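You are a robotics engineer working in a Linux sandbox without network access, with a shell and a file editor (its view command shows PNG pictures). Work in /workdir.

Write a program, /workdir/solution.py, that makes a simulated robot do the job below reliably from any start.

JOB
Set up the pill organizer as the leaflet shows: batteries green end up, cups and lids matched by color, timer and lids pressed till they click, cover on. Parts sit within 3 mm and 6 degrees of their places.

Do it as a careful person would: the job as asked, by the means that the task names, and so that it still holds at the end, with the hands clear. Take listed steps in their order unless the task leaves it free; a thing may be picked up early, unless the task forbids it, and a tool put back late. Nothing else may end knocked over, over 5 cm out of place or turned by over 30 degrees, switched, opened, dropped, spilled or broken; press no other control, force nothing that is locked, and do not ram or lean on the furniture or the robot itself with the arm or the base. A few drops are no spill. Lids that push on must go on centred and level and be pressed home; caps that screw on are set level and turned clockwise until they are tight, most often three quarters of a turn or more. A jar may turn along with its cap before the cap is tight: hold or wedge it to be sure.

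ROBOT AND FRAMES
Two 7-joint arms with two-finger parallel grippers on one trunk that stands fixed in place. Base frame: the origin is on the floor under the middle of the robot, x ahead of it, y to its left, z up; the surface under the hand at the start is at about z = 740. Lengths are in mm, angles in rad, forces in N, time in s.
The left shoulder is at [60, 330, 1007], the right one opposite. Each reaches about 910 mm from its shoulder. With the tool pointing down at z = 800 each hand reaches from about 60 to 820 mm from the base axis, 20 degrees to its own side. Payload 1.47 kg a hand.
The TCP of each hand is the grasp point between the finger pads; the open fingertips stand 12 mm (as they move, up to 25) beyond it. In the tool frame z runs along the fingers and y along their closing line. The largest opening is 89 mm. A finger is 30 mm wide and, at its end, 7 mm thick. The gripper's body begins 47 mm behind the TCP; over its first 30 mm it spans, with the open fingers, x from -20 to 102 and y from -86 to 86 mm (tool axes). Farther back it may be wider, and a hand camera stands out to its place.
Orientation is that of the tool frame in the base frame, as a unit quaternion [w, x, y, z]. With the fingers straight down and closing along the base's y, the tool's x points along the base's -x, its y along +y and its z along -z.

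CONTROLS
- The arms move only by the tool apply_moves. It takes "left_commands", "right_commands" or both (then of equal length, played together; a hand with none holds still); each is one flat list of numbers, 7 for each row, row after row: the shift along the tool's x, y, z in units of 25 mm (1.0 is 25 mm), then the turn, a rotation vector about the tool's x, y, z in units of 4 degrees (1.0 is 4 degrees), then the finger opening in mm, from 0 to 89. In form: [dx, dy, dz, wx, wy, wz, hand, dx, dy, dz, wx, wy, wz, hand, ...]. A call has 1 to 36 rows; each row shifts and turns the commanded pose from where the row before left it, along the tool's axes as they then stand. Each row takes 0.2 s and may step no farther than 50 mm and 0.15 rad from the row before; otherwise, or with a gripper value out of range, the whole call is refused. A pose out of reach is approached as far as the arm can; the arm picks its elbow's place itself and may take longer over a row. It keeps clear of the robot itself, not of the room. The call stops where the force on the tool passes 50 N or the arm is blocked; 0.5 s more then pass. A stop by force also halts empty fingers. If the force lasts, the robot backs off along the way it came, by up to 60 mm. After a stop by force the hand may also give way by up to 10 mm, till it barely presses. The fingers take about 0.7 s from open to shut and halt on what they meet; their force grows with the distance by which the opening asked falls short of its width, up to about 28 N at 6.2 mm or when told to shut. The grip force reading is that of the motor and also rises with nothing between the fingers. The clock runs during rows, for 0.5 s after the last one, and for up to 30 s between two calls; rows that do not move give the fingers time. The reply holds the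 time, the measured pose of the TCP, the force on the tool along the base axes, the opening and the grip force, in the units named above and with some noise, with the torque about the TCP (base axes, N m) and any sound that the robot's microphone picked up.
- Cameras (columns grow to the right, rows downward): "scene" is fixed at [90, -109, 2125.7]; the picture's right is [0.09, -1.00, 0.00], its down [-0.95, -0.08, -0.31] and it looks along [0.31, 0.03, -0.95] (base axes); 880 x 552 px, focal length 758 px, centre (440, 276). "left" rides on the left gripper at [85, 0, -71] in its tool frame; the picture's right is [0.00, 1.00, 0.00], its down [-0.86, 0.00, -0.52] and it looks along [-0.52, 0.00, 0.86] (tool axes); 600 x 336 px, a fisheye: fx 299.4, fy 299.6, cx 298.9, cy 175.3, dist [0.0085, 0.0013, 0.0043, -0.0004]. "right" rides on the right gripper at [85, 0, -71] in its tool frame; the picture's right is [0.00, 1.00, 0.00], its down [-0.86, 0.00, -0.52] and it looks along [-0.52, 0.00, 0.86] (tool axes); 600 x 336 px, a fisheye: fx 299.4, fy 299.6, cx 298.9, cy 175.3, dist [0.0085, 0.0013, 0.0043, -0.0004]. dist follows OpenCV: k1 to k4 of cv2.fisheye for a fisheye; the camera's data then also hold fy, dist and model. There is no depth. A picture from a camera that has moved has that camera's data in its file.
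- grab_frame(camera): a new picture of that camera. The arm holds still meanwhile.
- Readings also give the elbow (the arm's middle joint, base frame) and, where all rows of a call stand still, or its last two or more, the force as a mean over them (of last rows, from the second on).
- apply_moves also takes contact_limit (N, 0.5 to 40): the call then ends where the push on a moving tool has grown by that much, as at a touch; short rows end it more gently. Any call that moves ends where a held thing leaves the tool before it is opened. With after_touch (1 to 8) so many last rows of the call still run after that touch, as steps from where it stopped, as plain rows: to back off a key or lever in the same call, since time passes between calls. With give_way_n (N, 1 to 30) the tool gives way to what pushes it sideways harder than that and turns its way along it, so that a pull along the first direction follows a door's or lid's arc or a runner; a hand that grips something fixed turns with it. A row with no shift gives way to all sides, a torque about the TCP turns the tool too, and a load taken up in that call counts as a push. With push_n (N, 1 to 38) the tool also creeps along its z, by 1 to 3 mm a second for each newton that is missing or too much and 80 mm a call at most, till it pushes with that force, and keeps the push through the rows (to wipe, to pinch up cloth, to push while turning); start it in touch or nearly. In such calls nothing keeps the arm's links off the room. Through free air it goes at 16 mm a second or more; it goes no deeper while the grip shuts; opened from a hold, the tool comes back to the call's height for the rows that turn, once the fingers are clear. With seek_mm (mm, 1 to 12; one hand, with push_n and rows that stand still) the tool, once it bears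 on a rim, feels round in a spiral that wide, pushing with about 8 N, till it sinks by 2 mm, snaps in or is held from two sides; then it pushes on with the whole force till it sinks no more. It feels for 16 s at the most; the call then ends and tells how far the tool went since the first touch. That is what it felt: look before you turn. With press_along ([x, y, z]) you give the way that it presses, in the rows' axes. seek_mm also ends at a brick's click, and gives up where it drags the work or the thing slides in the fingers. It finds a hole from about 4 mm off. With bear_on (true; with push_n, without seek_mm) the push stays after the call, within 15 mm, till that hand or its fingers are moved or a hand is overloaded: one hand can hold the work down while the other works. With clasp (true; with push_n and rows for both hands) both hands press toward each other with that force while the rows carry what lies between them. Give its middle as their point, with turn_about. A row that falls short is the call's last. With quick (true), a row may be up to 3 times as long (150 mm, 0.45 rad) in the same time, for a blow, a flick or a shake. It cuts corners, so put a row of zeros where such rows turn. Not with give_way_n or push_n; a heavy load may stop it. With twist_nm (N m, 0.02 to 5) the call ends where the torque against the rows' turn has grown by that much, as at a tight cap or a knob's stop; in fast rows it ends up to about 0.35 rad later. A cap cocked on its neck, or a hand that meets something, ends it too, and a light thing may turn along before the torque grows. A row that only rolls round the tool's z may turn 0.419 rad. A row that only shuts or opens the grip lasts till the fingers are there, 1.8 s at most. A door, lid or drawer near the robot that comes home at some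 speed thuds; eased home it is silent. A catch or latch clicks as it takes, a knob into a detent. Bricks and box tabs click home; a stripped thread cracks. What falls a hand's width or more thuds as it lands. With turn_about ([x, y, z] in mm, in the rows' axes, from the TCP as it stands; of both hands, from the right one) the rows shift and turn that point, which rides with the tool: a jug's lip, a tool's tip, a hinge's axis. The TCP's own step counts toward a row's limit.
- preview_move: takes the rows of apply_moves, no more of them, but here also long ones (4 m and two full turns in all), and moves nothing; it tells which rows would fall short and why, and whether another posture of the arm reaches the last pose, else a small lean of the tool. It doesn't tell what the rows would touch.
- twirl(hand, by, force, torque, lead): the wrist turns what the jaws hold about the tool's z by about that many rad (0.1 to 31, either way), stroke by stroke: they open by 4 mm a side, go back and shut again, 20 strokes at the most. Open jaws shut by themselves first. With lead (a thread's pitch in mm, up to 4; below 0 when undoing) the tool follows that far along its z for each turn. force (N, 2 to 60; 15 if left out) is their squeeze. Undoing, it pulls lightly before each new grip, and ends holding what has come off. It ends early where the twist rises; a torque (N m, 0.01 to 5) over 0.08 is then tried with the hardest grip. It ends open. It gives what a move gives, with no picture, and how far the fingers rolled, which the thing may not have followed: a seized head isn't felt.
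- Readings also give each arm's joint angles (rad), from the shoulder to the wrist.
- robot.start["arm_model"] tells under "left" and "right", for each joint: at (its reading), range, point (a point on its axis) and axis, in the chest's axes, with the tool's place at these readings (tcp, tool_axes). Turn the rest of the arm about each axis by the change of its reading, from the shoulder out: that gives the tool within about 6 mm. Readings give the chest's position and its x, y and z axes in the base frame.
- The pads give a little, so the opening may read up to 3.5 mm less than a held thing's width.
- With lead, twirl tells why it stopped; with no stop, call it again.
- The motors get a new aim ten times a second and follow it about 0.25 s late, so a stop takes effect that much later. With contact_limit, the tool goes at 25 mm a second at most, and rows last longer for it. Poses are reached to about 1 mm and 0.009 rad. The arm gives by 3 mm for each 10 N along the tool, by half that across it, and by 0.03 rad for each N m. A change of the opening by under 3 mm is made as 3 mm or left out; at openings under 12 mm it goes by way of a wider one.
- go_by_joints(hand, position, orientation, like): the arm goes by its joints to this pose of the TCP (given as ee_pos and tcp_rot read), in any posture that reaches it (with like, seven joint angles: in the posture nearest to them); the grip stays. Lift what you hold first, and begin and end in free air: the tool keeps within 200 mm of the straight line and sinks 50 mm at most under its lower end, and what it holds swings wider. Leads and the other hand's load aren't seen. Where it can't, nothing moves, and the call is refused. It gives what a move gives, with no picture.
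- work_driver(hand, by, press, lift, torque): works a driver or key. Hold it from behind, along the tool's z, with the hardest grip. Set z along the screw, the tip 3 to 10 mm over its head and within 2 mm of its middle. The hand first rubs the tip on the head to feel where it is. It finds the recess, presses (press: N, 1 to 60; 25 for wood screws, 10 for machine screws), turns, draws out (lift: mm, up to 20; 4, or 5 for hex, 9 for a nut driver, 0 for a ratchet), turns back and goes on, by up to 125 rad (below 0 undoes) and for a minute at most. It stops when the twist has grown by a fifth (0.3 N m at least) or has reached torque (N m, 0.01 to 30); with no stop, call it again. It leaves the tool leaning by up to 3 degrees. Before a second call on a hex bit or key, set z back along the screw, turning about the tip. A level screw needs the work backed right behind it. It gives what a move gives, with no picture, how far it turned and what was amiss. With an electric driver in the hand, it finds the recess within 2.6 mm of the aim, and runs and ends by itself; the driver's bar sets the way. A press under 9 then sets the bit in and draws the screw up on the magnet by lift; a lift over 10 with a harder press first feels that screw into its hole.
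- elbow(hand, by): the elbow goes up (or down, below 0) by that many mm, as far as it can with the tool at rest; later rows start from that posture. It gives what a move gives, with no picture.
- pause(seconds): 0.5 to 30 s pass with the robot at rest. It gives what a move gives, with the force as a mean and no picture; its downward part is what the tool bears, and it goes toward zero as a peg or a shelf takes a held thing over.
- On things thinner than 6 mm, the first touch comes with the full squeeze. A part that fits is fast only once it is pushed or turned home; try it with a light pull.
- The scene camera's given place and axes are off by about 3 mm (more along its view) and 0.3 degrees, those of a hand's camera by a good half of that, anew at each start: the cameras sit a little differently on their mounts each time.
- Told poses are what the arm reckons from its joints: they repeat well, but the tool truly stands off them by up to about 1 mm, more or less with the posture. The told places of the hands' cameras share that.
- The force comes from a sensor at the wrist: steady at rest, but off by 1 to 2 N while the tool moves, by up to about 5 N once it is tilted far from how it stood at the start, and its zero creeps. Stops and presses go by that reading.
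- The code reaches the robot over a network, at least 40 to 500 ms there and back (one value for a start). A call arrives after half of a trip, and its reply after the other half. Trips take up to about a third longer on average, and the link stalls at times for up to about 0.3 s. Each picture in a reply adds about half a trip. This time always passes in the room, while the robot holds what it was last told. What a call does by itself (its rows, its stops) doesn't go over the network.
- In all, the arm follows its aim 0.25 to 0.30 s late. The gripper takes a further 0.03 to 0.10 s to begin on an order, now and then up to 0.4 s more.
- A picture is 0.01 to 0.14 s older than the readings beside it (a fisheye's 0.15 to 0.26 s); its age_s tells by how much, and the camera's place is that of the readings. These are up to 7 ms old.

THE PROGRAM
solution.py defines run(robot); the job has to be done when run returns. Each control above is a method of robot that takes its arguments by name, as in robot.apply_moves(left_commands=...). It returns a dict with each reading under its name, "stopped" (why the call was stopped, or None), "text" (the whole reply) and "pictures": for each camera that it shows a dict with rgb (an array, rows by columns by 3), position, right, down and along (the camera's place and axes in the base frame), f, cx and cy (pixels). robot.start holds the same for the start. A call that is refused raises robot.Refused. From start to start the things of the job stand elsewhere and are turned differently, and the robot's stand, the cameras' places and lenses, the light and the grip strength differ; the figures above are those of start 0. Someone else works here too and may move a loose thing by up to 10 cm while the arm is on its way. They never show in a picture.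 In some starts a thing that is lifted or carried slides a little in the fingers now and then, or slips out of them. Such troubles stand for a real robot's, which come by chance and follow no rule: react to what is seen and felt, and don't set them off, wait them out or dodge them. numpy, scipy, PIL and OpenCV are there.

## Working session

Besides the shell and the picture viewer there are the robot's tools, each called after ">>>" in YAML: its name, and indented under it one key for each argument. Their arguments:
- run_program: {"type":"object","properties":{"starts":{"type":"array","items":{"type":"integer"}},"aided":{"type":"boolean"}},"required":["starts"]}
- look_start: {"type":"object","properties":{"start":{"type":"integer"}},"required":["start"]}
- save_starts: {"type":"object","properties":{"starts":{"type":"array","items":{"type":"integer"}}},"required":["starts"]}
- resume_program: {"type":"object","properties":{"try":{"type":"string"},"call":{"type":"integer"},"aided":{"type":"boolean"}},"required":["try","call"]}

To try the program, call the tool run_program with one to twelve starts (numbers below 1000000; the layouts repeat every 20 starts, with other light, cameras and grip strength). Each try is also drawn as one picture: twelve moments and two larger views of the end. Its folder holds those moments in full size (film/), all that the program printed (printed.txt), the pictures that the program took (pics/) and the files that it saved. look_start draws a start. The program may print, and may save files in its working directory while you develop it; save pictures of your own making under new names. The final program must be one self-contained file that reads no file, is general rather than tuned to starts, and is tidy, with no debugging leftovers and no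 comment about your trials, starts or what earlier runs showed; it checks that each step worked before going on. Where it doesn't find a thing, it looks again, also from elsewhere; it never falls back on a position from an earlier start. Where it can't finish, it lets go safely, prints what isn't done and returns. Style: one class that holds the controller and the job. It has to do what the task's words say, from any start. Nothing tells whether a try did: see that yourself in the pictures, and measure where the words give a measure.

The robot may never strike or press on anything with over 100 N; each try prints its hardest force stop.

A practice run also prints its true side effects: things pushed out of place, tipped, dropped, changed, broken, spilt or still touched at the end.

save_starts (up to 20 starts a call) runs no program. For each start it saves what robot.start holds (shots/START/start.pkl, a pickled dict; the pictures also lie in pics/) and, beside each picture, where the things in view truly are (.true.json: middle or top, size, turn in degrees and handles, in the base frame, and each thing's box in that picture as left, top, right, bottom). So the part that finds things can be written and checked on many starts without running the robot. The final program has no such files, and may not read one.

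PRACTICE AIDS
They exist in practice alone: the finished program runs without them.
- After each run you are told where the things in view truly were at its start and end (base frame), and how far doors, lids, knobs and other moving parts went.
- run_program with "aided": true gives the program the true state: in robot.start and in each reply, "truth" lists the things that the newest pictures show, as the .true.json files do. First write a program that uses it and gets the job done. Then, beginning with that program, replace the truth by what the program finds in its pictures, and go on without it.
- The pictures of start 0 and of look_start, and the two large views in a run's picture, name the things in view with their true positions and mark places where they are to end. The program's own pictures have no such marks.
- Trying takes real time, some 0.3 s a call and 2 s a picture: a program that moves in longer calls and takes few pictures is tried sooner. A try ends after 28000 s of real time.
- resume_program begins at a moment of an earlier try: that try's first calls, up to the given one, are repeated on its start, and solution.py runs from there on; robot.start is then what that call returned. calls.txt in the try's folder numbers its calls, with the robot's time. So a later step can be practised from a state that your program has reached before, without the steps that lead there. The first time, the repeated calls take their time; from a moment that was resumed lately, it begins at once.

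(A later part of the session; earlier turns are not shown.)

```bash
cd /workdir && cat src/c_find.py src/c_stray.py
```

```text
# ---------------------------------------------------------------------------------- finding things

def level_grid(xs, ys, z):
    return np.stack([*np.meshgrid(xs, ys, indexing="ij"), np.full((len(xs), len(ys)), z)], -1)


def mean_over_views(views, images, points):
    """The mean of what the views that see these points show there, and how many views do."""
    total = count = 0
    for view, image in zip(views, images):
        pixels = project(view, points)
        seen = is_usable(view, pixels)
        total, count = total + sample(image, pixels) * seen, count + seen
    return total / np.maximum(count, 1), count


def find_base(views, seated, others=()):
    """Looks for the circle of the seven colours and fits the base to it."""
    cell, margin = 3.0, 24
    xs, ys = np.arange(200, 950, cell), np.arange(-450, 400, cell)
    disc = cv2.GaussianBlur(cv2.circle(np.zeros((25, 25), np.float32), (12, 12), 8, 1, -1), (0, 0), 1.2)
    presence = []
    for day, colour in enumerate(DAYS):
        z = TABLE + PLATE_HEIGHT + (17 if ("cup", day) in seated else 4)
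        share, _ = mean_over_views(views, [coloured(view, colour) for view in views], level_grid(xs, ys, z))
        presence.append(np.sqrt(np.abs(cv2.filter2D(share, -1, disc / disc.sum()))))
    best = (-1, None, None)
    for yaw in np.radians(np.arange(0, 360, 3)):
        axes, score = turned(UP * yaw), 0
        for day, image in enumerate(presence):
            i, j = np.round((axes @ seat_offset("cup", day))[:2] / cell).astype(int) + margin
            score = score + np.sqrt(image[i:i + len(xs) - 2 * margin, j:j + len(ys) - 2 * margin])
        i, j = np.unravel_index(score.argmax(), score.shape)
        if score[i, j] > best[0]:
            best = (score[i, j], np.array([xs[i + margin], ys[j + margin], TABLE + PLATE_HEIGHT]), axes)
    return fit(views, make_base(best[1], best[2], seated), (8, 8, 0, 0, 0, 0.1), others, (10, 6, 4, 3))


def find_leaflet(views, base):
    """Sweeps a leaning plane till the views agree on its print; gives the faces of the space it takes."""
    textures = []
    for view in views:
        grey = view.tones[..., 0]
        textures.append(np.clip(cv2.GaussianBlur(grey, (0, 0), 1.8) - cv2.GaussianBlur(grey, (0, 0), 5), -0.1, 0.1))
    feet, sideways, upward = np.arange(110, 380, 4.0), np.arange(-330, 330, 5.0), np.arange(15, 150, 8.0)
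    best = (-np.inf,)
    for yaw in np.radians(np.arange(-15, 15.1, 1.5)):
        back, along, _ = turned(UP * yaw).T
        slope = back * np.sin(LEAFLET_LEAN) + UP * np.cos(LEAFLET_LEAN)
        sheet = (sideways[:, None, None] * along + upward[:, None] * slope).reshape(-1, 3)
        points = (base.p - UP * PLATE_HEIGHT + feet[:, None, None] * back + sheet).astype(np.float32)
        layers = []
        for view, texture in zip(views, textures):
            pixels = project(view, points)
            layers.append(sample(texture, pixels) * is_usable(view, pixels))
        agreement = (sum(layers) ** 2 - sum(layer ** 2 for layer in layers)).sum(1)
        if agreement.max() > best[0]:
            best = (agreement.max(), base.p - UP * PLATE_HEIGHT + feet[agreement.argmax()] * back, back, along,
                    points[agreement.argmax()].reshape(len(sideways), -1, 3))
    _, foot, back, along, points = best
    busy, count = mean_over_views(views, [np.abs(texture) for texture in textures], points)
    busy = np.where((count > 0).sum(1) > 3, np.minimum(busy.sum(1) / np.maximum((count > 0).sum(1), 1), 0.02), 0.01)
    window = int(LEAFLET_WIDTH / 5)
    foot = foot + along * sideways[np.convolve(busy, np.ones(window), "valid").argmax() + window // 2]
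    front = UP * np.sin(LEAFLET_LEAN) - back * np.cos(LEAFLET_LEAN)
    half = LEAFLET_WIDTH / 2 + 8
    return [(front, foot), (along, foot + half * along), (-along, foot - half * along),
            (back, foot + 200 * back), (UP, foot + LEAFLET_HEIGHT * np.cos(LEAFLET_LEAN) * UP)]


def find_wall(views, base):
    """The wall that stands along the table's right edge, as the face of the space behind it."""
    xs, ys = np.arange(380, 900, 8.0), np.arange(base.p[1] - 800, base.p[1] - 400, 2.0)
    tone, count = zip(*(mean_over_views(views, [view.tones[..., k] for view in views], level_grid(xs, ys, TABLE))
                        for k in range(3)))
    tone, seen = np.stack(tone, -1), (count[0][:, 4:] > 0) & (count[0][:, 4:] == count[0][:, :-4])
    change = np.minimum(np.linalg.norm(tone[:, 4:] - tone[:, :-4], axis=2), 0.15) * seen
    return [(np.array([0.0, 1.0, 0.0]), np.array([0.0, ys[2 + change.sum(0).argmax()] + 5, 0.0]))]


def outside(faces, points):
    """About how far points are from the convex space that these faces bound; below 0 inside it."""
    return np.max([(points - point) @ normal for normal, point in faces], 0)


def blobs(view, mask, z):
    """The patches of a mask, each with its middle on a level plane, its pixels and its area face on."""
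    count, labels, stats, middles = cv2.connectedComponentsWithStats(mask.astype(np.uint8))
    for number in np.flatnonzero(stats[1:, cv2.CC_STAT_AREA] >= 7) + 1:
        place = at_height(view, middles[number], z)
        scale = np.linalg.norm(place - view.p) / view.f[0]
        yield place, np.argwhere(labels == number)[:, ::-1], stats[number, cv2.CC_STAT_AREA] * scale ** 2


def guesses(view):
    """The parts that the coloured patches of a picture might be."""
    for day, colour in enumerate(DAYS):
        for kind, z in (("cup", TABLE + 15), ("lid", TABLE + 10)):
            for place, _, area in blobs(view, coloured(view, colour), z):
                if 250 < area < 2800:
                    yield [make_part(kind, day, (*place[:2], TABLE + KINDS[kind].height / 2))]
    for place, _, area in blobs(view, coloured(view, LIME), TABLE + 43):
        if 30 < area < 450:
            yield [make_part("battery", None, (*place[:2], TABLE + 25.2))]
    for place, _, area in blobs(view, coloured(view, TEAL), TABLE + 79):
        if 250 < area < 1400:
            yield [make_part("cover", None, (*place[:2], TABLE + 44))]
    for place, _, area in blobs(view, coloured(view, TEAL), TABLE + 35):
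        if 25 < area < 200:
            turns = [turned(UP * yaw) for yaw in np.arange(16) * np.pi / 8]
            yield [make_part("timer", None, place - axes @ [DOT_OFFSET, 0, 17.5], axes) for axes in turns]


def hue_of(views, part):
    """The median hue on a part's largest piece and the share of it that is coloured."""
    _, _, radius, _, low, high = part.pieces[0, :6]
    angles = np.arange(24) * np.pi / 12
    points = [(0.8 * radius * np.cos(a), 0.8 * radius * np.sin(a), z) for a in angles for z in (low + 2, high)]
    hues, total = [], 1
    for view in views:
        pixels = project(view, part.p + np.array(points) @ part.R.T)
        columns, rows = np.round(pixels[is_usable(view, pixels)]).astype(int).T
        hues.extend(view.hsv[rows, columns, 0][colourful(view)[rows, columns]])
        total += len(rows)
    nominal = DAYS[part.day][1]
    return nominal + (np.median(hue_gap(np.array(hues), nominal)) if hues else 180), len(hues) / total


def hue_misfits(hue):
    return np.array([(hue_gap(hue, colour[1]) / colour[2]) ** 2 for colour in DAYS])


def find_parts(views, barriers, base):
    """The loose parts on the table that the views agree on, the clearest first."""
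    def is_open(view, place):
        sight = view.p + np.linspace(0, 1, 30)[:, None] * (place - view.p)
        return (all(outside(faces, sight).min() > 0 for faces in barriers) and np.hypot(*place[:2]) < 1150
                and place[0] > 180 and np.linalg.norm((place - base.p)[:2]) > PLATE_RADIUS)

    tried, found = [], []
    for view in views:
        for options in guesses(view):
            part = options[0]
            if not is_open(view, part.p) or any(old.kind == part.kind and apart(old, part) < 5 for old in tried):
                continue
            tried.append(part)
            if len(options) > 1:
                part = max(options, key=lambda option: support(views, option, within=3)[0])
            part = fit(views, part, (6, 6, 0, 0, 0, 0.5 * (part.kind == "timer")), reaches=(7, 3.5))
            tried.append(part)
            if part.score > 0.45 and is_open(view, part.p):
                found.append(part)
    parts = []
    for part in sorted(found, key=merit, reverse=True):
        if all(apart(part, other) > 0.7 * (KINDS[part.kind].radius + KINDS[other.kind].radius) for other in parts):
            parts.append(part)
    return parts


def apart(one, other):
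    return np.linalg.norm((one.p - other.p)[:2])


def merit(part):
    return part.score * part.count / (part.count + 40)


def match_days(views, parts, days):
    """Gives each of these days the cup or lid whose hue suits it, and drops the others."""
    hues = [hue_of(views, part) for part in parts]
    cost = np.array([hue_misfits(hue)[days] + 3 * (1 - part.score) + 2 * max(0.6 - share, 0)
                     for part, (hue, share) in zip(parts, hues)]).reshape(len(parts), len(days))
    return [changed(parts[row], day=days[column], pieces=make_part(parts[row].kind, days[column], UP).pieces)
            for row, column in zip(*linear_sum_assignment(np.minimum(cost, 4))) if cost[row, column] < 4]


def find_clutter(views, bodies):
    """Low columns on whatever else is coloured and stands on the table."""
    swollen = [changed(body, pieces=body.pieces + [0, 0, 5, 0, -3, 3, 0, 0, 0]) for body in bodies]
    images = []
    for view in views:
        image = colourful(view, 0.27)
        rows, columns = np.nonzero(image)
        image[rows, columns] = first_hit(view.p, rays(view, np.stack([columns, rows], 1)), swollen) < 0
        images.append(image)
    grid = level_grid(np.arange(200, 1000, 10.0), np.arange(-800, 600, 10.0), TABLE + 18)
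    share, _ = mean_over_views(views, images, grid)
    cells = grid[cv2.medianBlur((share > 0.4).astype(np.uint8), 3) > 0]
    return np.array([[x, y, 9.0, 0.0, TABLE + 22] for x, y, _ in cells]).reshape(-1, 5)


# ---------------------------------------------------------------------------------- parts that lie anyhow

CELL = 3.0


def likeness(hsv, rgb):
    """From 0 to 1, how much pixels look like surfaces of these colours, in whatever light."""
    own = cv2.cvtColor(np.float32(rgb)[None], cv2.COLOR_RGB2HSV)[0]
    hue, saturation, value = np.moveaxis(hsv, -1, 0)
    vivid, dark = np.clip(saturation * value / (value + 0.12) / 0.15 - 0.9, 0, 1), np.clip(2 - value / 0.15, 0, 1)
    tinted = vivid * np.exp(-(hue_gap(hue, own[:, 0]) / 24) ** 2) + 0.4 * dark * (1 - vivid)
    plain = (1 - vivid) * np.where(own[:, 2] < 0.3, 0.4 + 0.6 * dark, 1 - 0.6 * dark)
    return np.where(own[:, 1] > 0.2, tinted, plain)


def gains(view, pixels, part, known):
    """For each pixel its ray, how far that goes among the known things, and how much better than they
    each piece of a part would explain it."""
    directions, hsv = rays(view, pixels), view.hsv[pixels[:, 1], pixels[:, 0]]
    table = (TABLE - view.p[2]) / np.minimum(directions[:, 2:], -1e-3)
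    reach = np.hstack([depths(view.p, directions, body) for body in known] + [table])
    before = likeness(hsv, palette_of(known)[reach.argmin(1)])
    return directions, reach.min(1), likeness(hsv[:, None], part.pieces[:, 6:]) - before[:, None]


def mark_of(part):
    """The number of a part's most colourful piece, and where its middle is on the part."""
    number = np.ptp(part.pieces[:, 6:], axis=1).argmax()
    return number, np.array([*part.pieces[number, :2], part.pieces[number, 4:6].mean()])


def flipped(part):
    """A part with its first piece turned end for end."""
    return changed(part, p=part.p + part.R[:, 2] * part.pieces[0, 4:6].sum(), R=part.R * [1, -1, -1])


def fit_freely(views, part, known):
    return fit(views, part, (4, 4, 4, 0.2, 0.2, 0.2), known, (8, 5, 3, 2.5))


def votes_in(views, images, box, barriers):
    """What the views agree to show at each point of a box. Pixels that show the leaflet or the wall don't vote."""
    for view, image in zip(views, images):
        pixels = level_grid(np.arange(image.shape[0]), np.arange(image.shape[1]), 0)[..., 1::-1]
        image *= np.all([outside(faces, at_height(view, pixels, TABLE + 10)) > 0 for faces in barriers], 0)
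    layers = []
    for layer in np.moveaxis(box, 2, 0):
        share, seen = mean_over_views(views, images, layer)
        layers.append(np.float32(share * seen / (seen + 2) * (seen > 1)))
    return np.stack(layers, 2)


def find_spots(views, part, known, box, barriers, count):
    """The places where the views best agree on a part's colour that nothing known accounts for."""
    images = []
    for view in views:
        image, pixels = np.zeros(view.usable.shape, np.float32), np.argwhere(colourful(view, 0.15))[:, ::-1]
        if len(pixels):
            image[pixels[:, 1], pixels[:, 0]] = np.maximum(gains(view, pixels, part, known)[2][:, mark_of(part)[0]], 0)
        images.append(cv2.GaussianBlur(image, (0, 0), 1.0))
    votes = votes_in(views, images, box, barriers)
    points, votes, spots = box[votes > 0.1], votes[votes > 0.1], []
    while len(spots) < count and votes.any():
        distance = np.linalg.norm(points - points[votes.argmax()], axis=1)
        spots.append(np.average(points, 0, votes ** 4 * (distance < 30)))
        votes = votes * (distance > 60)
    return spots


def pose_by_colour(views, part, spot, known, random):
    """The pose of a part whose colour shows at a spot: first by its colours' areas, then by its outline."""
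    tables = []
    for view in views:
        size = 62 * view.f[0] / np.linalg.norm(spot - view.p)
        offsets = np.linspace(-size, size, 50 if len(views) > 4 else 70)
        pixels = np.round(project(view, spot) + level_grid(offsets, offsets, 0)[..., :2].reshape(-1, 2)).astype(int)
        pixels = pixels[is_usable(view, pixels)]
        if len(pixels):
            tables.append((np.tile(view.p, (len(pixels), 1)), *gains(view, pixels, part, known)))
    origins, directions, limits, gain = (np.concatenate(column) for column in zip(*tables))
    mark = mark_of(part)[1]

    def posed(place, axes):
        body = changed(part, p=place - axes @ mark, R=axes, place=place)
        reach = depths(origins, directions, body)
        hit = np.flatnonzero(reach.min(1) < limits)
        body.gain = gain[hit, reach[hit].argmin(1)].sum()
        return body

    def improved(body, looseness=0.3):
        for spread in np.geomspace(1, 0.12, 60):
            other = posed(body.place + random.normal(0, 4 * spread, 3), turned(random.normal(0, looseness * spread, 3)) @ body.R)
            body = other if other.gain > body.gain else body
        return body

    def best(bodies, count):
        return sorted(bodies, key=lambda body: -body.gain)[:count]

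    turns = Rotation.from_quat(random.normal(size=(200, 4))).as_matrix()
    bodies = best(map(improved, best([posed(spot + random.normal(0, 3, 3), axes) for axes in turns], 12)), 5)
    bodies.append(improved(posed(spot, np.eye(3)), 0))
    most = max(abs(body.gain) for body in bodies) + 1e-9
    bodies = [fit_freely(views, body, known) for body in bodies + [flipped(body) for body in bodies if part.kind == "lid"]]
    return max(bodies, key=lambda body: merit(body) + posed(body.p + body.R @ mark, body.R).gain / most)


def poses_by_rims(views, part, known, box, barriers, count):
    """Poses in which both rims of a pale part lie on edges between colourless things."""
    images = []
    for view in views:
        slope = np.hypot(*np.gradient(cv2.GaussianBlur(view.tones[..., 0], (0, 0), 0.8)))
        ridges = np.clip((slope - cv2.GaussianBlur(slope, (0, 0), 3)) / 0.006, -0.3, 1)
        images.append(cv2.GaussianBlur(ridges * cv2.erode(np.float32(~colourful(view)), np.ones((5, 5))), (0, 0), 1.0))
    votes, (_, _, radius, _, low, high) = votes_in(views, images, box, barriers), part.pieces[0, :6]
    rims = np.array([(radius * np.cos(a), radius * np.sin(a), z) for a in np.arange(20) * np.pi / 10 for z in (low, high)])
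    turns = [turned(UP * yaw) @ turned([0, lean, 0]) for lean in np.linspace(0, np.pi / 2, 7)
             for yaw in np.linspace(0, 2 * np.pi, int(1 + 24 * np.sin(lean)), endpoint=False)]
    votes, middles = np.pad(votes, [(10, 10), (10, 10), (5, 0)]), box[:, :, 5:-10]
    (rows, columns, layers), best, which = middles.shape[:3], 0, 0
    for number, axes in enumerate(turns):
        total = sum(votes[i:i + rows, j:j + columns, k:k + layers]
                    for i, j, k in np.round(rims @ axes.T / CELL).astype(int) + 10)
        best, which = np.maximum(best, total), np.where(total > best, np.uint8(number), np.uint8(which))
    poses = []
    for _ in range(count):
        peak = np.unravel_index(best.argmax(), best.shape)
        poses.append(changed(part, p=middles[peak].astype(float), R=turns[which[peak]], pieces=part.pieces[:1]))
        best[tuple(slice(max(index - 4, 0), index + 5) for index in peak)] = 0
    return [fit_freely(views, pose, known) for pose in poses]


def shows_top(views, part, known):
    """Above 0 if the end of a part that is taken for its top looks like it, or the other end does not.

    A cup's top is open, a lid's bears a word and the timer's a dot, while their other ends are plain.
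    """
    if part.kind in ("battery", "cover"):
        return 1.0 if part.kind == "battery" else part.R[2, 2]
    radius = {"cup": 17.3, "lid": 12.0, "timer": 20.0}[part.kind]
    turns = np.arange(300)
    disc = radius * np.sqrt(turns / 300)[:, None] * np.stack([np.cos(2.4 * turns), np.sin(2.4 * turns), 0 * turns], 1)
    verdict = 0.0
    for view, (side, z) in itertools.product(views, ((1, part.pieces[:, 5].max()), (-1, part.pieces[:, 4].min()))):
        pixels = project(view, part.p + (disc + z * UP) @ part.R.T)
        facing = side * part.R[:, 2] @ unit(view.p - part.p)
        pixels = pixels[is_usable(view, pixels) & (first_hit(view.p, rays(view, pixels), [part, *known]) < len(part.pieces))]
        if facing > 0.25 and len(pixels) > 100:
            image = coloured(view, TEAL) if part.kind == "timer" else np.log(view.tones[..., 0].clip(0) + 0.08)
            contrast = np.ptp(np.percentile(sample(image, pixels[None]), (3, 97)))
            verdict += side * facing * len(pixels) / 300 * np.clip(contrast - 0.25, -0.25, 0.25)
    return verdict


def find_strays(views, part, known, barriers, random, near=None):
    """The poses in which the views may show a part, anywhere on the table or near a place; the best first."""
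    middle, half = ((575, -75), (375, 725)) if near is None else (near, (54, 54))
    xs, ys = (np.arange(middle[k] - half[k], middle[k] + half[k], CELL) for k in (0, 1))
    heights = TABLE + np.arange(0, 150 if part.kind == "cover" else 115, CELL)
    box = np.stack([level_grid(xs, ys, z).astype(np.float32) for z in heights], 2)
    if part.kind == "timer":
        poses = poses_by_rims(views, part, known, box, barriers, 20 if near is None else 8)
    else:
        poses = [pose_by_colour(views, part, spot, known, random)
                 for spot in find_spots(views, part, known, box[:, :, 1::2], barriers, 3 if near is None else 1)]
    found = []
    for pose in poses:
        if shows_top(views, pose, known) < 0:
            pose = fit_freely(views, flipped(pose), known)
        if part.kind in BY_DAY and hue_misfits(hue_of(views, pose)[0]).argmin() != part.day:
            continue
        if all(outside(faces, pose.p) > 5 for faces in barriers):
            found.append(with_dot(views, pose) if part.kind == "timer" else pose)
    return sorted(found, key=merit, reverse=True)


def with_dot(views, timer):
    """The timer, turned round its axis till its dot is where the views show one."""
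    whole = make_part("timer", 0, timer.p)
    turns = np.array([timer.R @ turned(UP * roll) for roll in np.arange(36) * np.pi / 18])
    share, _ = mean_over_views(views, [coloured(view, TEAL) for view in views], (timer.p + turns @ mark_of(whole)[1])[None])
    return changed(timer, pieces=whole.pieces, R=turns[(share[0] + np.roll(share[0], 1) + np.roll(share[0], -1)).argmax()])
```

```bash
cd /workdir && cat src/d_plan.py; sed -n 1,260p src/e_job.py
```

```text
# ---------------------------------------------------------------------------------- the hand's poses
# A pose is (x, y, z, yaw, tilt). The fingers always close along a level line; the camera's side of
# the hand faces the yaw, and the tilt swings the fingers towards that side.

YAWS = np.radians(np.arange(-130, 131, 10.0))
TILTS = np.radians(np.arange(-20, 56, 5.0))
ALL_TILTS = np.radians(np.arange(-35, 81, 5.0))
CRUISE = TABLE + 150
HOVER = 55.0


def axes_of(poses):
    cos, sin, upright, lean = np.cos(poses[..., 3]), np.sin(poses[..., 3]), np.cos(poses[..., 4]), np.sin(poses[..., 4])
    return np.stack([np.stack([upright * cos, upright * sin, lean], -1), np.stack([sin, -cos, 0 * cos], -1),
                     np.stack([lean * cos, lean * sin, -upright], -1)], -1)


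def forward_of(pose):
    return np.array([np.cos(pose[3]), np.sin(pose[3]), 0.0])


def shifted(poses, by):
    return poses + np.pad(by, (0, 2))


def between(start, end, step=30.0):
    """Poses from one to another, one for each row, setting out and arriving gently."""
    count = int(np.ceil(max(np.linalg.norm((end - start)[:3]) / step, np.linalg.norm((end - start)[3:]) / 0.088)))
    count = max(count, 3) if np.abs(end - start).max() > 0.002 else 1
    return start + (end - start) * (1 - np.cos(np.pi * np.arange(1, count + 1) / count))[:, None] / 2


def round_about(start, end, centre, radius):
    """Corners that lead from one pose round a circle to just outside of another pose."""
    first, last = (complex(*(pose[:2] - centre[:2])) for pose in (start, end))
    sweep = np.angle(last * first.conjugate())
    shares = np.linspace(0, 1, int(abs(sweep) / 0.7) + 2)[1:]
    places = np.interp(shares, [0, 1], [max(abs(first), radius), radius]) * np.exp(1j * (np.angle(first) + sweep * shares))
    corners = start + shares[:, None] * (end - start)
    corners[:, :2] = centre[:2] + np.stack([places.real, places.imag], 1)
    return list(corners)


@functools.lru_cache(200)
def hand_points(opening):
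    """Points on the fingers, the gripper's body, its camera and the wrist, in the tool frame."""
    span = max(opening / 2 + 42, 55)
    boxes = [((-22, 22), (-span, span), (-77, -45)), ((-38, 38), (-55, 55), (-150, -60)),
             ((-62, -38), (-25, 25), (-122, -76)), ((38, 113), (-22, 22), (-102, -60))]
    angles = np.arange(16) * np.pi / 8
    wrist = [(60 * np.cos(angle), 60 * np.sin(angle), z) for angle in angles for z in (-150, -200, -250, -300)]
    return np.vstack([*finger_boxes(opening), *(box_surface(*box, 16) for box in boxes), wrist])


def load_points(held):
    """Points on both ends of a held part, in the tool frame."""
    kind = KINDS[held.kind]
    angles = np.linspace(0, 2 * np.pi, int(12 + kind.radius / 2), endpoint=False)
    circle = np.stack([np.cos(angles), np.sin(angles), 0 * angles], 1)
    return held.p + np.vstack([kind.radius * circle - kind.height / 2 * UP, kind.grip * circle + kind.height / 2 * UP]) @ held.R.T


def tips_at(width, tilt):
    """The point between the fingertips, towards their lower corner, that grips are laid out from."""
    return np.array([-np.clip(20 * np.sin(tilt), -10, 10), 0, fingertip(width)])


def grip_on(part, tilt):
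    """An upright part as it will lie in the tool frame when a hand with this tilt takes it."""
    kind, axes = KINDS[part.kind], axes_of(np.array([0, 0, 0, 0, tilt]))
    return changed(part, p=tips_at(2 * kind.grip, tilt) - (kind.height / 2 - kind.bite) * UP @ axes, R=axes.T,
                   width=2 * kind.grip)


def any_grips_on(part, yaw):
    """The ways to take a part that lies anyhow, by its sides or by its ends, with a hand at this yaw.

    Each has a cost, the hand's pose, the opening to come down with and the part in the tool frame.
    """
    kind, axis = KINDS[part.kind], part.R[:, 2]
    closing = axes_of(np.array([0, 0, 0, yaw, 0]))[:, 1]
    skew, (low, high) = closing @ axis, (part.pieces[0, 4], part.pieces[:, 5].max())
    if abs(skew) < 0.36:
        width, aligned, error = 2 * kind.grip, unit(axis - skew * closing), abs(skew)
        contacts = np.arange(low + 0.5, high, 1.0)[:, None] * aligned
    elif abs(skew) > 0.93 and part.kind != "cover":
        width, aligned, error = kind.height, np.sign(skew) * closing, np.sqrt(1 - min(skew ** 2, 1))
        contacts = np.arange(5 - kind.grip, kind.grip, 1.0)[:, None] * UP
    else:
        return
    middle = (low + high) / 2
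    opening = 2 * kind.grip * np.sqrt(1 - min(skew ** 2, 1)) + (high - low) * abs(skew) + 9
    for tilt, ahead, depth in itertools.product(ALL_TILTS[:20:2], (-16, -8, 0, 8, 16), (-12, -6, -1, 2, 4, 7, 11)):
        pose = np.array([0, 0, 0, yaw, tilt])
        axes, tips = axes_of(pose), tips_at(width, tilt)
        pose[:3] = part.p + middle * axis + ahead * forward_of(pose) - depth * UP - axes @ tips
        centre = (part.p + middle * (axis - aligned) - pose[:3]) @ axes
        x, _, z = (centre + contacts @ axes).T
        hold = np.clip(np.minimum(15 - np.abs(x), np.minimum(tips[2] - z, z - tips[2] + 35)) / 4, 0, 1).sum()
        if hold > 3:
            turn = Rotation.align_vectors([aligned @ axes], [UP])[0].as_matrix()
            yield (6 / hold) ** 2 + (error / 0.2) ** 2, pose, opening, changed(part, p=centre, R=turn, width=width)


def ways_down(held):
    """For each tilt, the cost of letting go of a part with it on the table, and the TCP's height for that.

    It is best left upright or leaning so little that it rights itself, and next best on its side.
    """
    kind, ups = KINDS[held.kind], np.stack([np.sin(ALL_TILTS), 0 * ALL_TILTS, -np.cos(ALL_TILTS)])
    lean = np.arccos(np.clip(held.R[:, 2] @ ups, -1, 1))
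    below = -(load_points(held) @ ups).min(0)
    height = np.maximum(below, 2 - (hand_points(held.width) @ ups).min(0))
    fall = height - below
    rights = (lean < kind.lean) & (fall < 22 * kind.lean)
    return np.where(rights, 3 * (lean / kind.lean) ** 2, 14 + ((lean - np.pi / 2) / 0.45) ** 2) + fall / 6, height


def holding_at(held, middle, yaw, tilt):
    """The poses in which the hand holds a part with its middle at this place."""
    poses = np.stack(np.broadcast_arrays(0.0, 0.0, 0.0, yaw, tilt), -1)
    poses[..., :3] = middle - axes_of(poses) @ held.p
    return poses


def columns_of(body):
    """The upright cylinders (x, y, outer and inner radius, top) that a body takes up."""
    pieces = body.pieces
    if body.kind == "cover":
        pieces = np.vstack([pieces, piece(KINDS["cover"].radius, -44, 24, GREY)])
    middles = body.p + np.column_stack([pieces[:, :2], pieces[:, 4:6].mean(1)]) @ body.R.T
    half, lean = (pieces[:, 5] - pieces[:, 4]) / 2, np.hypot(*body.R[:2, 2])
    return np.column_stack([middles[:, :2], pieces[:, 2] + lean * half, pieces[:, 3],
                            middles[:, 2] + half * abs(body.R[2, 2]) + lean * pieces[:, 2]])


def beside_columns(points, columns):
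    """How far each point is, on the level, from each column."""
    distance = np.hypot(points[:, :1] - columns[:, 0], points[:, 1:2] - columns[:, 1])
    return np.maximum(distance - columns[:, 2], np.where(columns[:, 3] > 0, columns[:, 3], -np.inf) - distance)


def clearance(poses, points, columns, barriers):
    """For each pose, how far points of the tool frame stay from the things on the table."""
    world = poses[:, None, :3] + points @ axes_of(poses).swapaxes(1, 2)
    gaps = np.min([outside(faces, world) for faces in barriers] + [3 * (world[..., 2] - TABLE)], 0).min(1)
    for number, cloud in enumerate(world):
        cloud = cloud[cloud[:, 2] < columns[:, 4].max() + 30]
        extent = np.linalg.norm(cloud[:, :2] - poses[number, :2], axis=1).max(initial=0)
        near = columns[np.hypot(*(columns[:, :2] - poses[number, :2]).T) < columns[:, 2] + extent + 30]
        cloud = cloud[cloud[:, 2] < near[:, 4].max(initial=0) + 30]
        across, above = beside_columns(cloud, near), cloud[:, 2:] - near[:, 4]
        gap = np.where((across > 0) & (above > 0), np.hypot(across, above), np.maximum(across, above))
        gaps[number] = min(gaps[number], gap.min(initial=30))
    return gaps


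def crowding(gaps, wanted=9.0):
    return np.where(gaps < 0.5, np.inf, (np.maximum(wanted - gaps, 0) / 3) ** 2)


# ---------------------------------------------------------------------------------- the job

STEPS = ([("battery", 0), ("battery", 1), ("timer", 0)] + [("cup", day) for day in range(len(DAYS))]
         + [("lid", day) for day in range(len(DAYS))] + [("cover", 0)])
OVERVIEWS = {"left": ((400, 230, 1000, 0, 0.1), (500, 30, 1000, 0, 0.5), (540, 300, 1000, 0, 0.5),
                      (630, 170, 1000, 0, 0.7)),
             "right": ((400, -330, 1000, 0, 0.1), (500, -200, 1000, 0, 0.5), (540, -430, 1000, 0, 0.5),
                       (630, -310, 1000, 0, 0.7))}
HOMES = {"left": np.array([420.0, 230, 1000, 0, 0]), "right": np.array([420.0, -330, 1000, 0, 0])}
PARKS = {"left": np.array([360.0, 500, 980, 0.4, 0]), "right": np.array([340.0, -420, 980, 0, 0])}
SHUT, NARROW = 0.0, 3.0
ATTEMPTS = 12
SEATED_WITHIN = 3.3


def name_of(kind, index):
    return f"{DAYS[index][0]} {kind}" if kind in BY_DAY else kind


def suits(part, step):
    return part.kind == step[0] and (part.kind not in BY_DAY or part.day == step[1])


def stands(part):
    return part.R[2, 2] > 0.98 and abs(part.p[2] - TABLE - KINDS[part.kind].height / 2) < 3


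def is_in_seat(views, part, base, step):
    """Whether the views show a part about as well in a step's seat as in the pose that it was found in."""
    if part.R[2, 2] < 0.9 or np.linalg.norm(part.p - part_in_seat(base, step).p) > 6:
        return False
    base = fit(views, base, (2, 2, 1, 0, 0, 0.02), [part], (5, 3))
    seat = part_in_seat(base, step)
    there = fit(views, seat, (0.5, 0.5, 0.5), [base], (3, 2.5))
    return there.score > part.score - 0.15 and np.linalg.norm(there.p - seat.p) < 2.5


class OrganizerJob:
    """Drives the two arms and assembles the organizer. A step that goes wrong raises RuntimeError."""

    def __init__(self, robot):
        self.robot, self.state = robot, robot.start
        self.aims, self.openings, self.mounts, self.corrections, self.shoulders = {}, {}, {}, {}, {}
        self.poses = dict(HOMES)
        for hand in HANDS:
            chest = np.array(self.state["chest axes"], float)
            self.shoulders[hand] = self.state["chest position"] + self.state["arm_model"][hand]["point"][0] @ chest
            self.openings[hand], self.corrections[hand] = NARROW, np.zeros(6)
            self.sync(hand)
            (place, axes), picture = self.aims[hand], self.state["pictures"][hand]
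            self.mounts[hand] = SimpleNamespace(p=(picture["position"] - place) @ axes, R=axes.T @ camera_axes(picture))
        self.held, self.clicked = dict.fromkeys(HANDS), False
        self.base, self.seated, self.loose = None, [], []
        self.barriers, self.clutter = [], np.zeros((0, 5))
        self.random = np.random.default_rng(0)

    # ------------------------------------------------------------------ controller

    def read(self, hand, name):
        return self.state[f"{hand}_{name}"]

    def bearing(self, hand, places):
        offset = places[..., :2] - self.shoulders[hand][:2]
        return np.arctan2(offset[..., 1], offset[..., 0])

    def sync(self, hand):
        """Takes the measured pose as the one that the next rows start from."""
        w, x, y, z = self.read(hand, "tcp_rot")
        place, axes = np.array(self.read(hand, "ee_pos"), float), Rotation.from_quat([x, y, z, w]).as_matrix()
        yaw = np.unwrap([self.poses[hand][3], np.arctan2(axes[0, 1], -axes[1, 1])])[1]
        self.aims[hand] = place, axes
        self.poses[hand] = np.array([*place, yaw, np.arctan2(axes[2, 0], -axes[2, 2])])

    def send(self, hand, steps, **options):
        """Plays rows (shift in mm, turn in rad) and tells whether they were stopped."""
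        rows = [[*step[:3] / 25, *step[3:] / np.radians(4), self.openings[hand]] for step in np.array(steps, float)]
        self.state = self.robot.apply_moves(**{f"{hand}_commands": np.ravel(rows).tolist()}, **options)
        self.clicked |= any("heard" in line and ("snap" in line or "click" in line)
                            for line in self.state["text"].splitlines())
        if not self.state["stopped"]:
            return False
        self.sync(hand)
        if self.held[hand] is not None and "left the tool" in self.state["stopped"]:
            self.lose_load(hand)
        return True

    def lose_load(self, hand):
        """Keeps the hands off the place where a part has fallen, till it is found."""
        kind, self.held[hand] = KINDS[self.held[hand].kind], None
        top = min(self.poses[hand][2] - 12, TABLE + 75 + kind.height)
        self.clutter = np.vstack([self.clutter, [*self.poses[hand][:2], 120 + kind.radius, 0, top]])
        raise RuntimeError("it slipped out of the fingers")

    def follow(self, hand, poses, **options):
        """Moves through poses and tells whether something stopped the hand."""
        for chunk in np.array_split(poses, -(-len(poses) // 36)):
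            steps = []
            for pose in chunk:
                (place, axes), next_axes = self.aims[hand], axes_of(pose)
                steps.append([*(pose[:3] - place) @ axes, *Rotation.from_matrix(axes.T @ next_axes).as_rotvec()])
                self.aims[hand], self.poses[hand] = (pose[:3], next_axes), pose
            if self.send(hand, steps, **options):
                return True
        return False

    def move(self, hand, *goals, step=30.0):
        """Moves through free air and lets the hand come to rest at the last of these poses."""
        for _ in range(2):
            batches = [[]]
            for start, end in zip([self.poses[hand], *goals], goals):
                leg = list(between(start, end, step))
                batches += [batches.pop() + leg] if len(batches[-1]) + len(leg) <= 34 or not batches[-1] else [leg]
            batches[-1] += [goals[-1]] * 2
            if any(self.follow(hand, batch) for batch in batches):
                raise RuntimeError(f"the {hand} hand was stopped: {self.state['stopped']}")
            self.sync(hand)
            if np.linalg.norm((self.poses[hand] - goals[-1]) * [1, 1, 1, 80, 80]) < 4:
                return
            goals = goals[-1:]
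        raise RuntimeError(f"the {hand} hand fell short of its aim")

    def lower(self, hand, goal, step, force=4.0, beyond=0.0):
        """Goes straight down to a pose, or so far beyond it, till it touches; tells how far above the pose it ended."""
        height = self.poses[hand][2] - goal[2]
        heights = np.linspace(height, -beyond, max(int(np.ceil((height + beyond) / step)), 1) + 1)[1:]
        self.follow(hand, [shifted(goal, UP * z) for z in heights], contact_limit=force)
        return self.read(hand, "ee_pos")[2] - goal[2]

    def wiggle_down(self, hand):
        self.send(hand, np.zeros((2, 6)), push_n=10, seek_mm=2, press_along=(-UP @ self.aims[hand][1]).tolist())
        self.sync(hand)

    def set_fingers(self, hand, opening):
        self.openings[hand] = min(opening, 89.0)
        self.send(hand, np.zeros((1, 6)))

    def look(self, hand):
        picture = self.robot.grab_frame(camera=hand)["pictures"][hand]
        return make_view(picture, self.read(hand, "ee_pos"), self.read(hand, "gripper_width"), self.mounts[hand],
                         self.corrections[hand])

    def straighten_arm(self, hand):
        """From its home pose, puts the arm in the posture with its elbow up."""
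        home = HOMES[hand]
        x, y, z, w = Rotation.from_matrix(axes_of(home)).as_quat().tolist()
        turn = float(np.sign(self.robot.start["arm_model"][hand]["axis"][0][2]) * self.bearing(hand, home))
        self.state = self.robot.go_by_joints(hand=hand, position=home[:3].tolist(), orientation=[w, x, y, z],
                                             like=[turn, -0.2, 0.0, 2.1, 0.0, 1.2, turn])
        self.poses[hand] = home
        self.sync(hand)

    def raise_elbow(self, hand):
        """Swings the elbow back to the top, from where the shoulder does not wind up."""
        _, pitch, roll = self.read(hand, "joint angles")[:3]
        if abs(np.sin(pitch) * np.sin(roll)) > 0.15:
            self.state = self.robot.elbow(hand=hand, by=200)
            self.sync(hand)

    # ------------------------------------------------------------------ planning

    def strain(self, hand, poses):
        """How awkward poses are for an arm: infinite where they are out of its reach."""
        fingers = axes_of(poses)[..., 2]
        wrist = poses[..., :3] - 247 * fingers - self.shoulders[hand]
        along = (wrist * fingers).sum(-1)
        stretch = np.hypot(along, np.linalg.norm(wrist - along[..., None] * fingers, axis=-1) - 76)
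        twist = np.abs(poses[..., 3] - self.bearing(hand, poses))
        cost = ((np.maximum(stretch - 600, 0) / 15) ** 2 + (np.maximum(220 - wrist[..., 0], 0) / 60) ** 2
                + (twist / 1.7) ** 4 + 0.2 * twist)
        return np.where((stretch > 640) | (twist > 2.55), np.inf, cost)

    def columns(self, *without):
        """The things on the table, but for some loose parts and seated steps."""
        base = make_base(self.base.p, self.base.R, [step for step in self.seated if step not in without])
        loose = [part for part in self.loose if not any(part is other for other in without)]
        return np.vstack([self.clutter] + [columns_of(body) for body in [base, *loose]])

    def outer_points(self, hand):
        points = hand_points(max(self.openings[hand], self.read(hand, "gripper_width")))
        return points if self.held[hand] is None else np.vstack([points, load_points(self.held[hand])])

    def travel(self, hand, goal):
        """Goes up, across and down to a pose, by the lowest and straightest way that is clear.

        A load is kept low and, as far as it can be, off the base, so that a fall does little harm.
        """
        start, points, columns = self.poses[hand], self.outer_points(hand), self.columns()
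        routes = [[]] + [[shifted((start + goal) / 2, [-pull, 0, 0])] for pull in (70, 140)]
        lowest, caution = CRUISE, 0.0
        if self.held[hand] is not None:
            routes.append(round_about(start, goal, self.base.p, PLATE_RADIUS + 35))
            lowest = TABLE + 36 - (load_points(self.held[hand]) @ axes_of(goal)[2]).min()
            caution = 0.02 * (self.held[hand].kind != "cover")
        best = (np.inf, None)
        for lift, route in itertools.product((0, 10, 20, 30, 45, 60, 80, 120), routes):
            level = max(min(start[2], CRUISE), min(goal[2], CRUISE), lowest) + lift
            corners = [shifted(pose, UP * max(level - pose[2], 0)) for pose in (start, *route, goal)]
            path = np.vstack([corners[0]] + [between(a, b, 8) for a, b in zip(corners, corners[1:])])
            lengths = np.linalg.norm(np.diff(path[:, :2], axis=0), axis=1)
            over_base = np.linalg.norm((path[1:, :3] - self.base.p)[:, :2], axis=1) < PLATE_RADIUS + 15
            cost = lift / 60 + lengths.sum() / 120 + caution * lengths[over_base].sum()
            if cost < best[0] and np.isfinite(self.strain(hand, path[len(path) // 5:])).all():
                cost += crowding(clearance(path, points, columns, self.barriers).min(), 12)
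                best = min(best, (cost, corners), key=lambda option: option[0])
        if best[1] is None:
            raise RuntimeError(f"the {hand} hand has no clear way")
        self.move(hand, *best[1], goal)

    def stance(self, hand, held, middle, tilt, opening, columns):
        """The cost and the pose of the best way for a hand to hold a part at a place with this tilt."""
        poses = holding_at(held, middle, self.bearing(hand, middle) + YAWS, tilt)
        cost = np.maximum(self.strain(hand, poses), self.strain(hand, shifted(poses, UP * (CRUISE - poses[0, 2]))))
        within = np.isfinite(cost)
        if within.any():
            cost[within] += crowding(clearance(poses[within], hand_points(opening), columns, self.barriers))
        return cost.min(), poses[cost.argmin()]

    def free_fall(self, step):
        """How far a part slides into its seat by itself: the first battery is in the fingers' way for the second."""
        return 15.0 if step[0] == "battery" and self.seated else 0.0

    def seat_of(self, step, base):
        return base.p + base.R @ seat_offset(*step) + UP * self.free_fall(step)

    def seat_stance(self, hand, held, step, tilt):
        beneath = [("battery", 0), ("battery", 1)] if step[0] == "timer" else [("cup", step[1])] * (step[0] == "lid")
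        return self.stance(hand, held, self.seat_of(step, self.base), tilt, held.width + 7, self.columns(*beneath))

    def plan_grasp(self, part, step):
        """The hand and the pose to take an upright part with, such that it can also set it in its place."""
        best, columns = (np.inf, None, None), self.columns(part)
        for tilt, hand in itertools.product(sorted(TILTS, key=abs), HANDS):
            held, cost = grip_on(part, tilt), (tilt / 0.35) ** 2 + 0.3 * ((hand == "left") != (part.p[1] > self.base.p[1]))
            if cost < best[0]:
                at_pick, pose = self.stance(hand, held, part.p, tilt, held.width + 16, columns)
                cost += at_pick
            if cost < best[0]:
                cost += self.seat_stance(hand, held, step, tilt)[0]
            if cost < best[0]:
                best = (cost, hand, pose)
        return best[1:]

    def plan_rescue(self, part):
        """The hand, pose, opening and grip to take a part that lies anyhow, so that it can be stood up."""
        columns, barriers, options = self.columns(part), list(self.barriers), []
        if part.kind == "cover":
            barriers.append([(part.R[:, 2], part.p + 23 * part.R[:, 2])])
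        for yaw in np.arctan2(part.R[1, 2], part.R[0, 2]) + np.radians(np.arange(0, 360, 10)):
            whim = self.random.uniform(0, 1.5)
            options += [(cost + whim + ways_down(held)[0].min(), pose, opening, held)
                        for cost, pose, opening, held in any_grips_on(part, yaw)]
        best = (np.inf,)
        for (cost, pose, opening, held), hand in itertools.product(sorted(options, key=lambda option: option[0]), HANDS):
            pose = np.array([*pose[:3], np.unwrap([self.bearing(hand, pose), pose[3]])[1], pose[4]])
            cost += max(self.strain(hand, pose), self.strain(hand, shifted(pose, UP * 100)))
            if cost < best[0]:
                points = np.vstack([hand_points(opening), *finger_boxes(held.width)[:2]])
                cost += 2 * crowding(clearance(pose[None], points, columns, barriers)[0], 5)
            if cost < best[0]:
```

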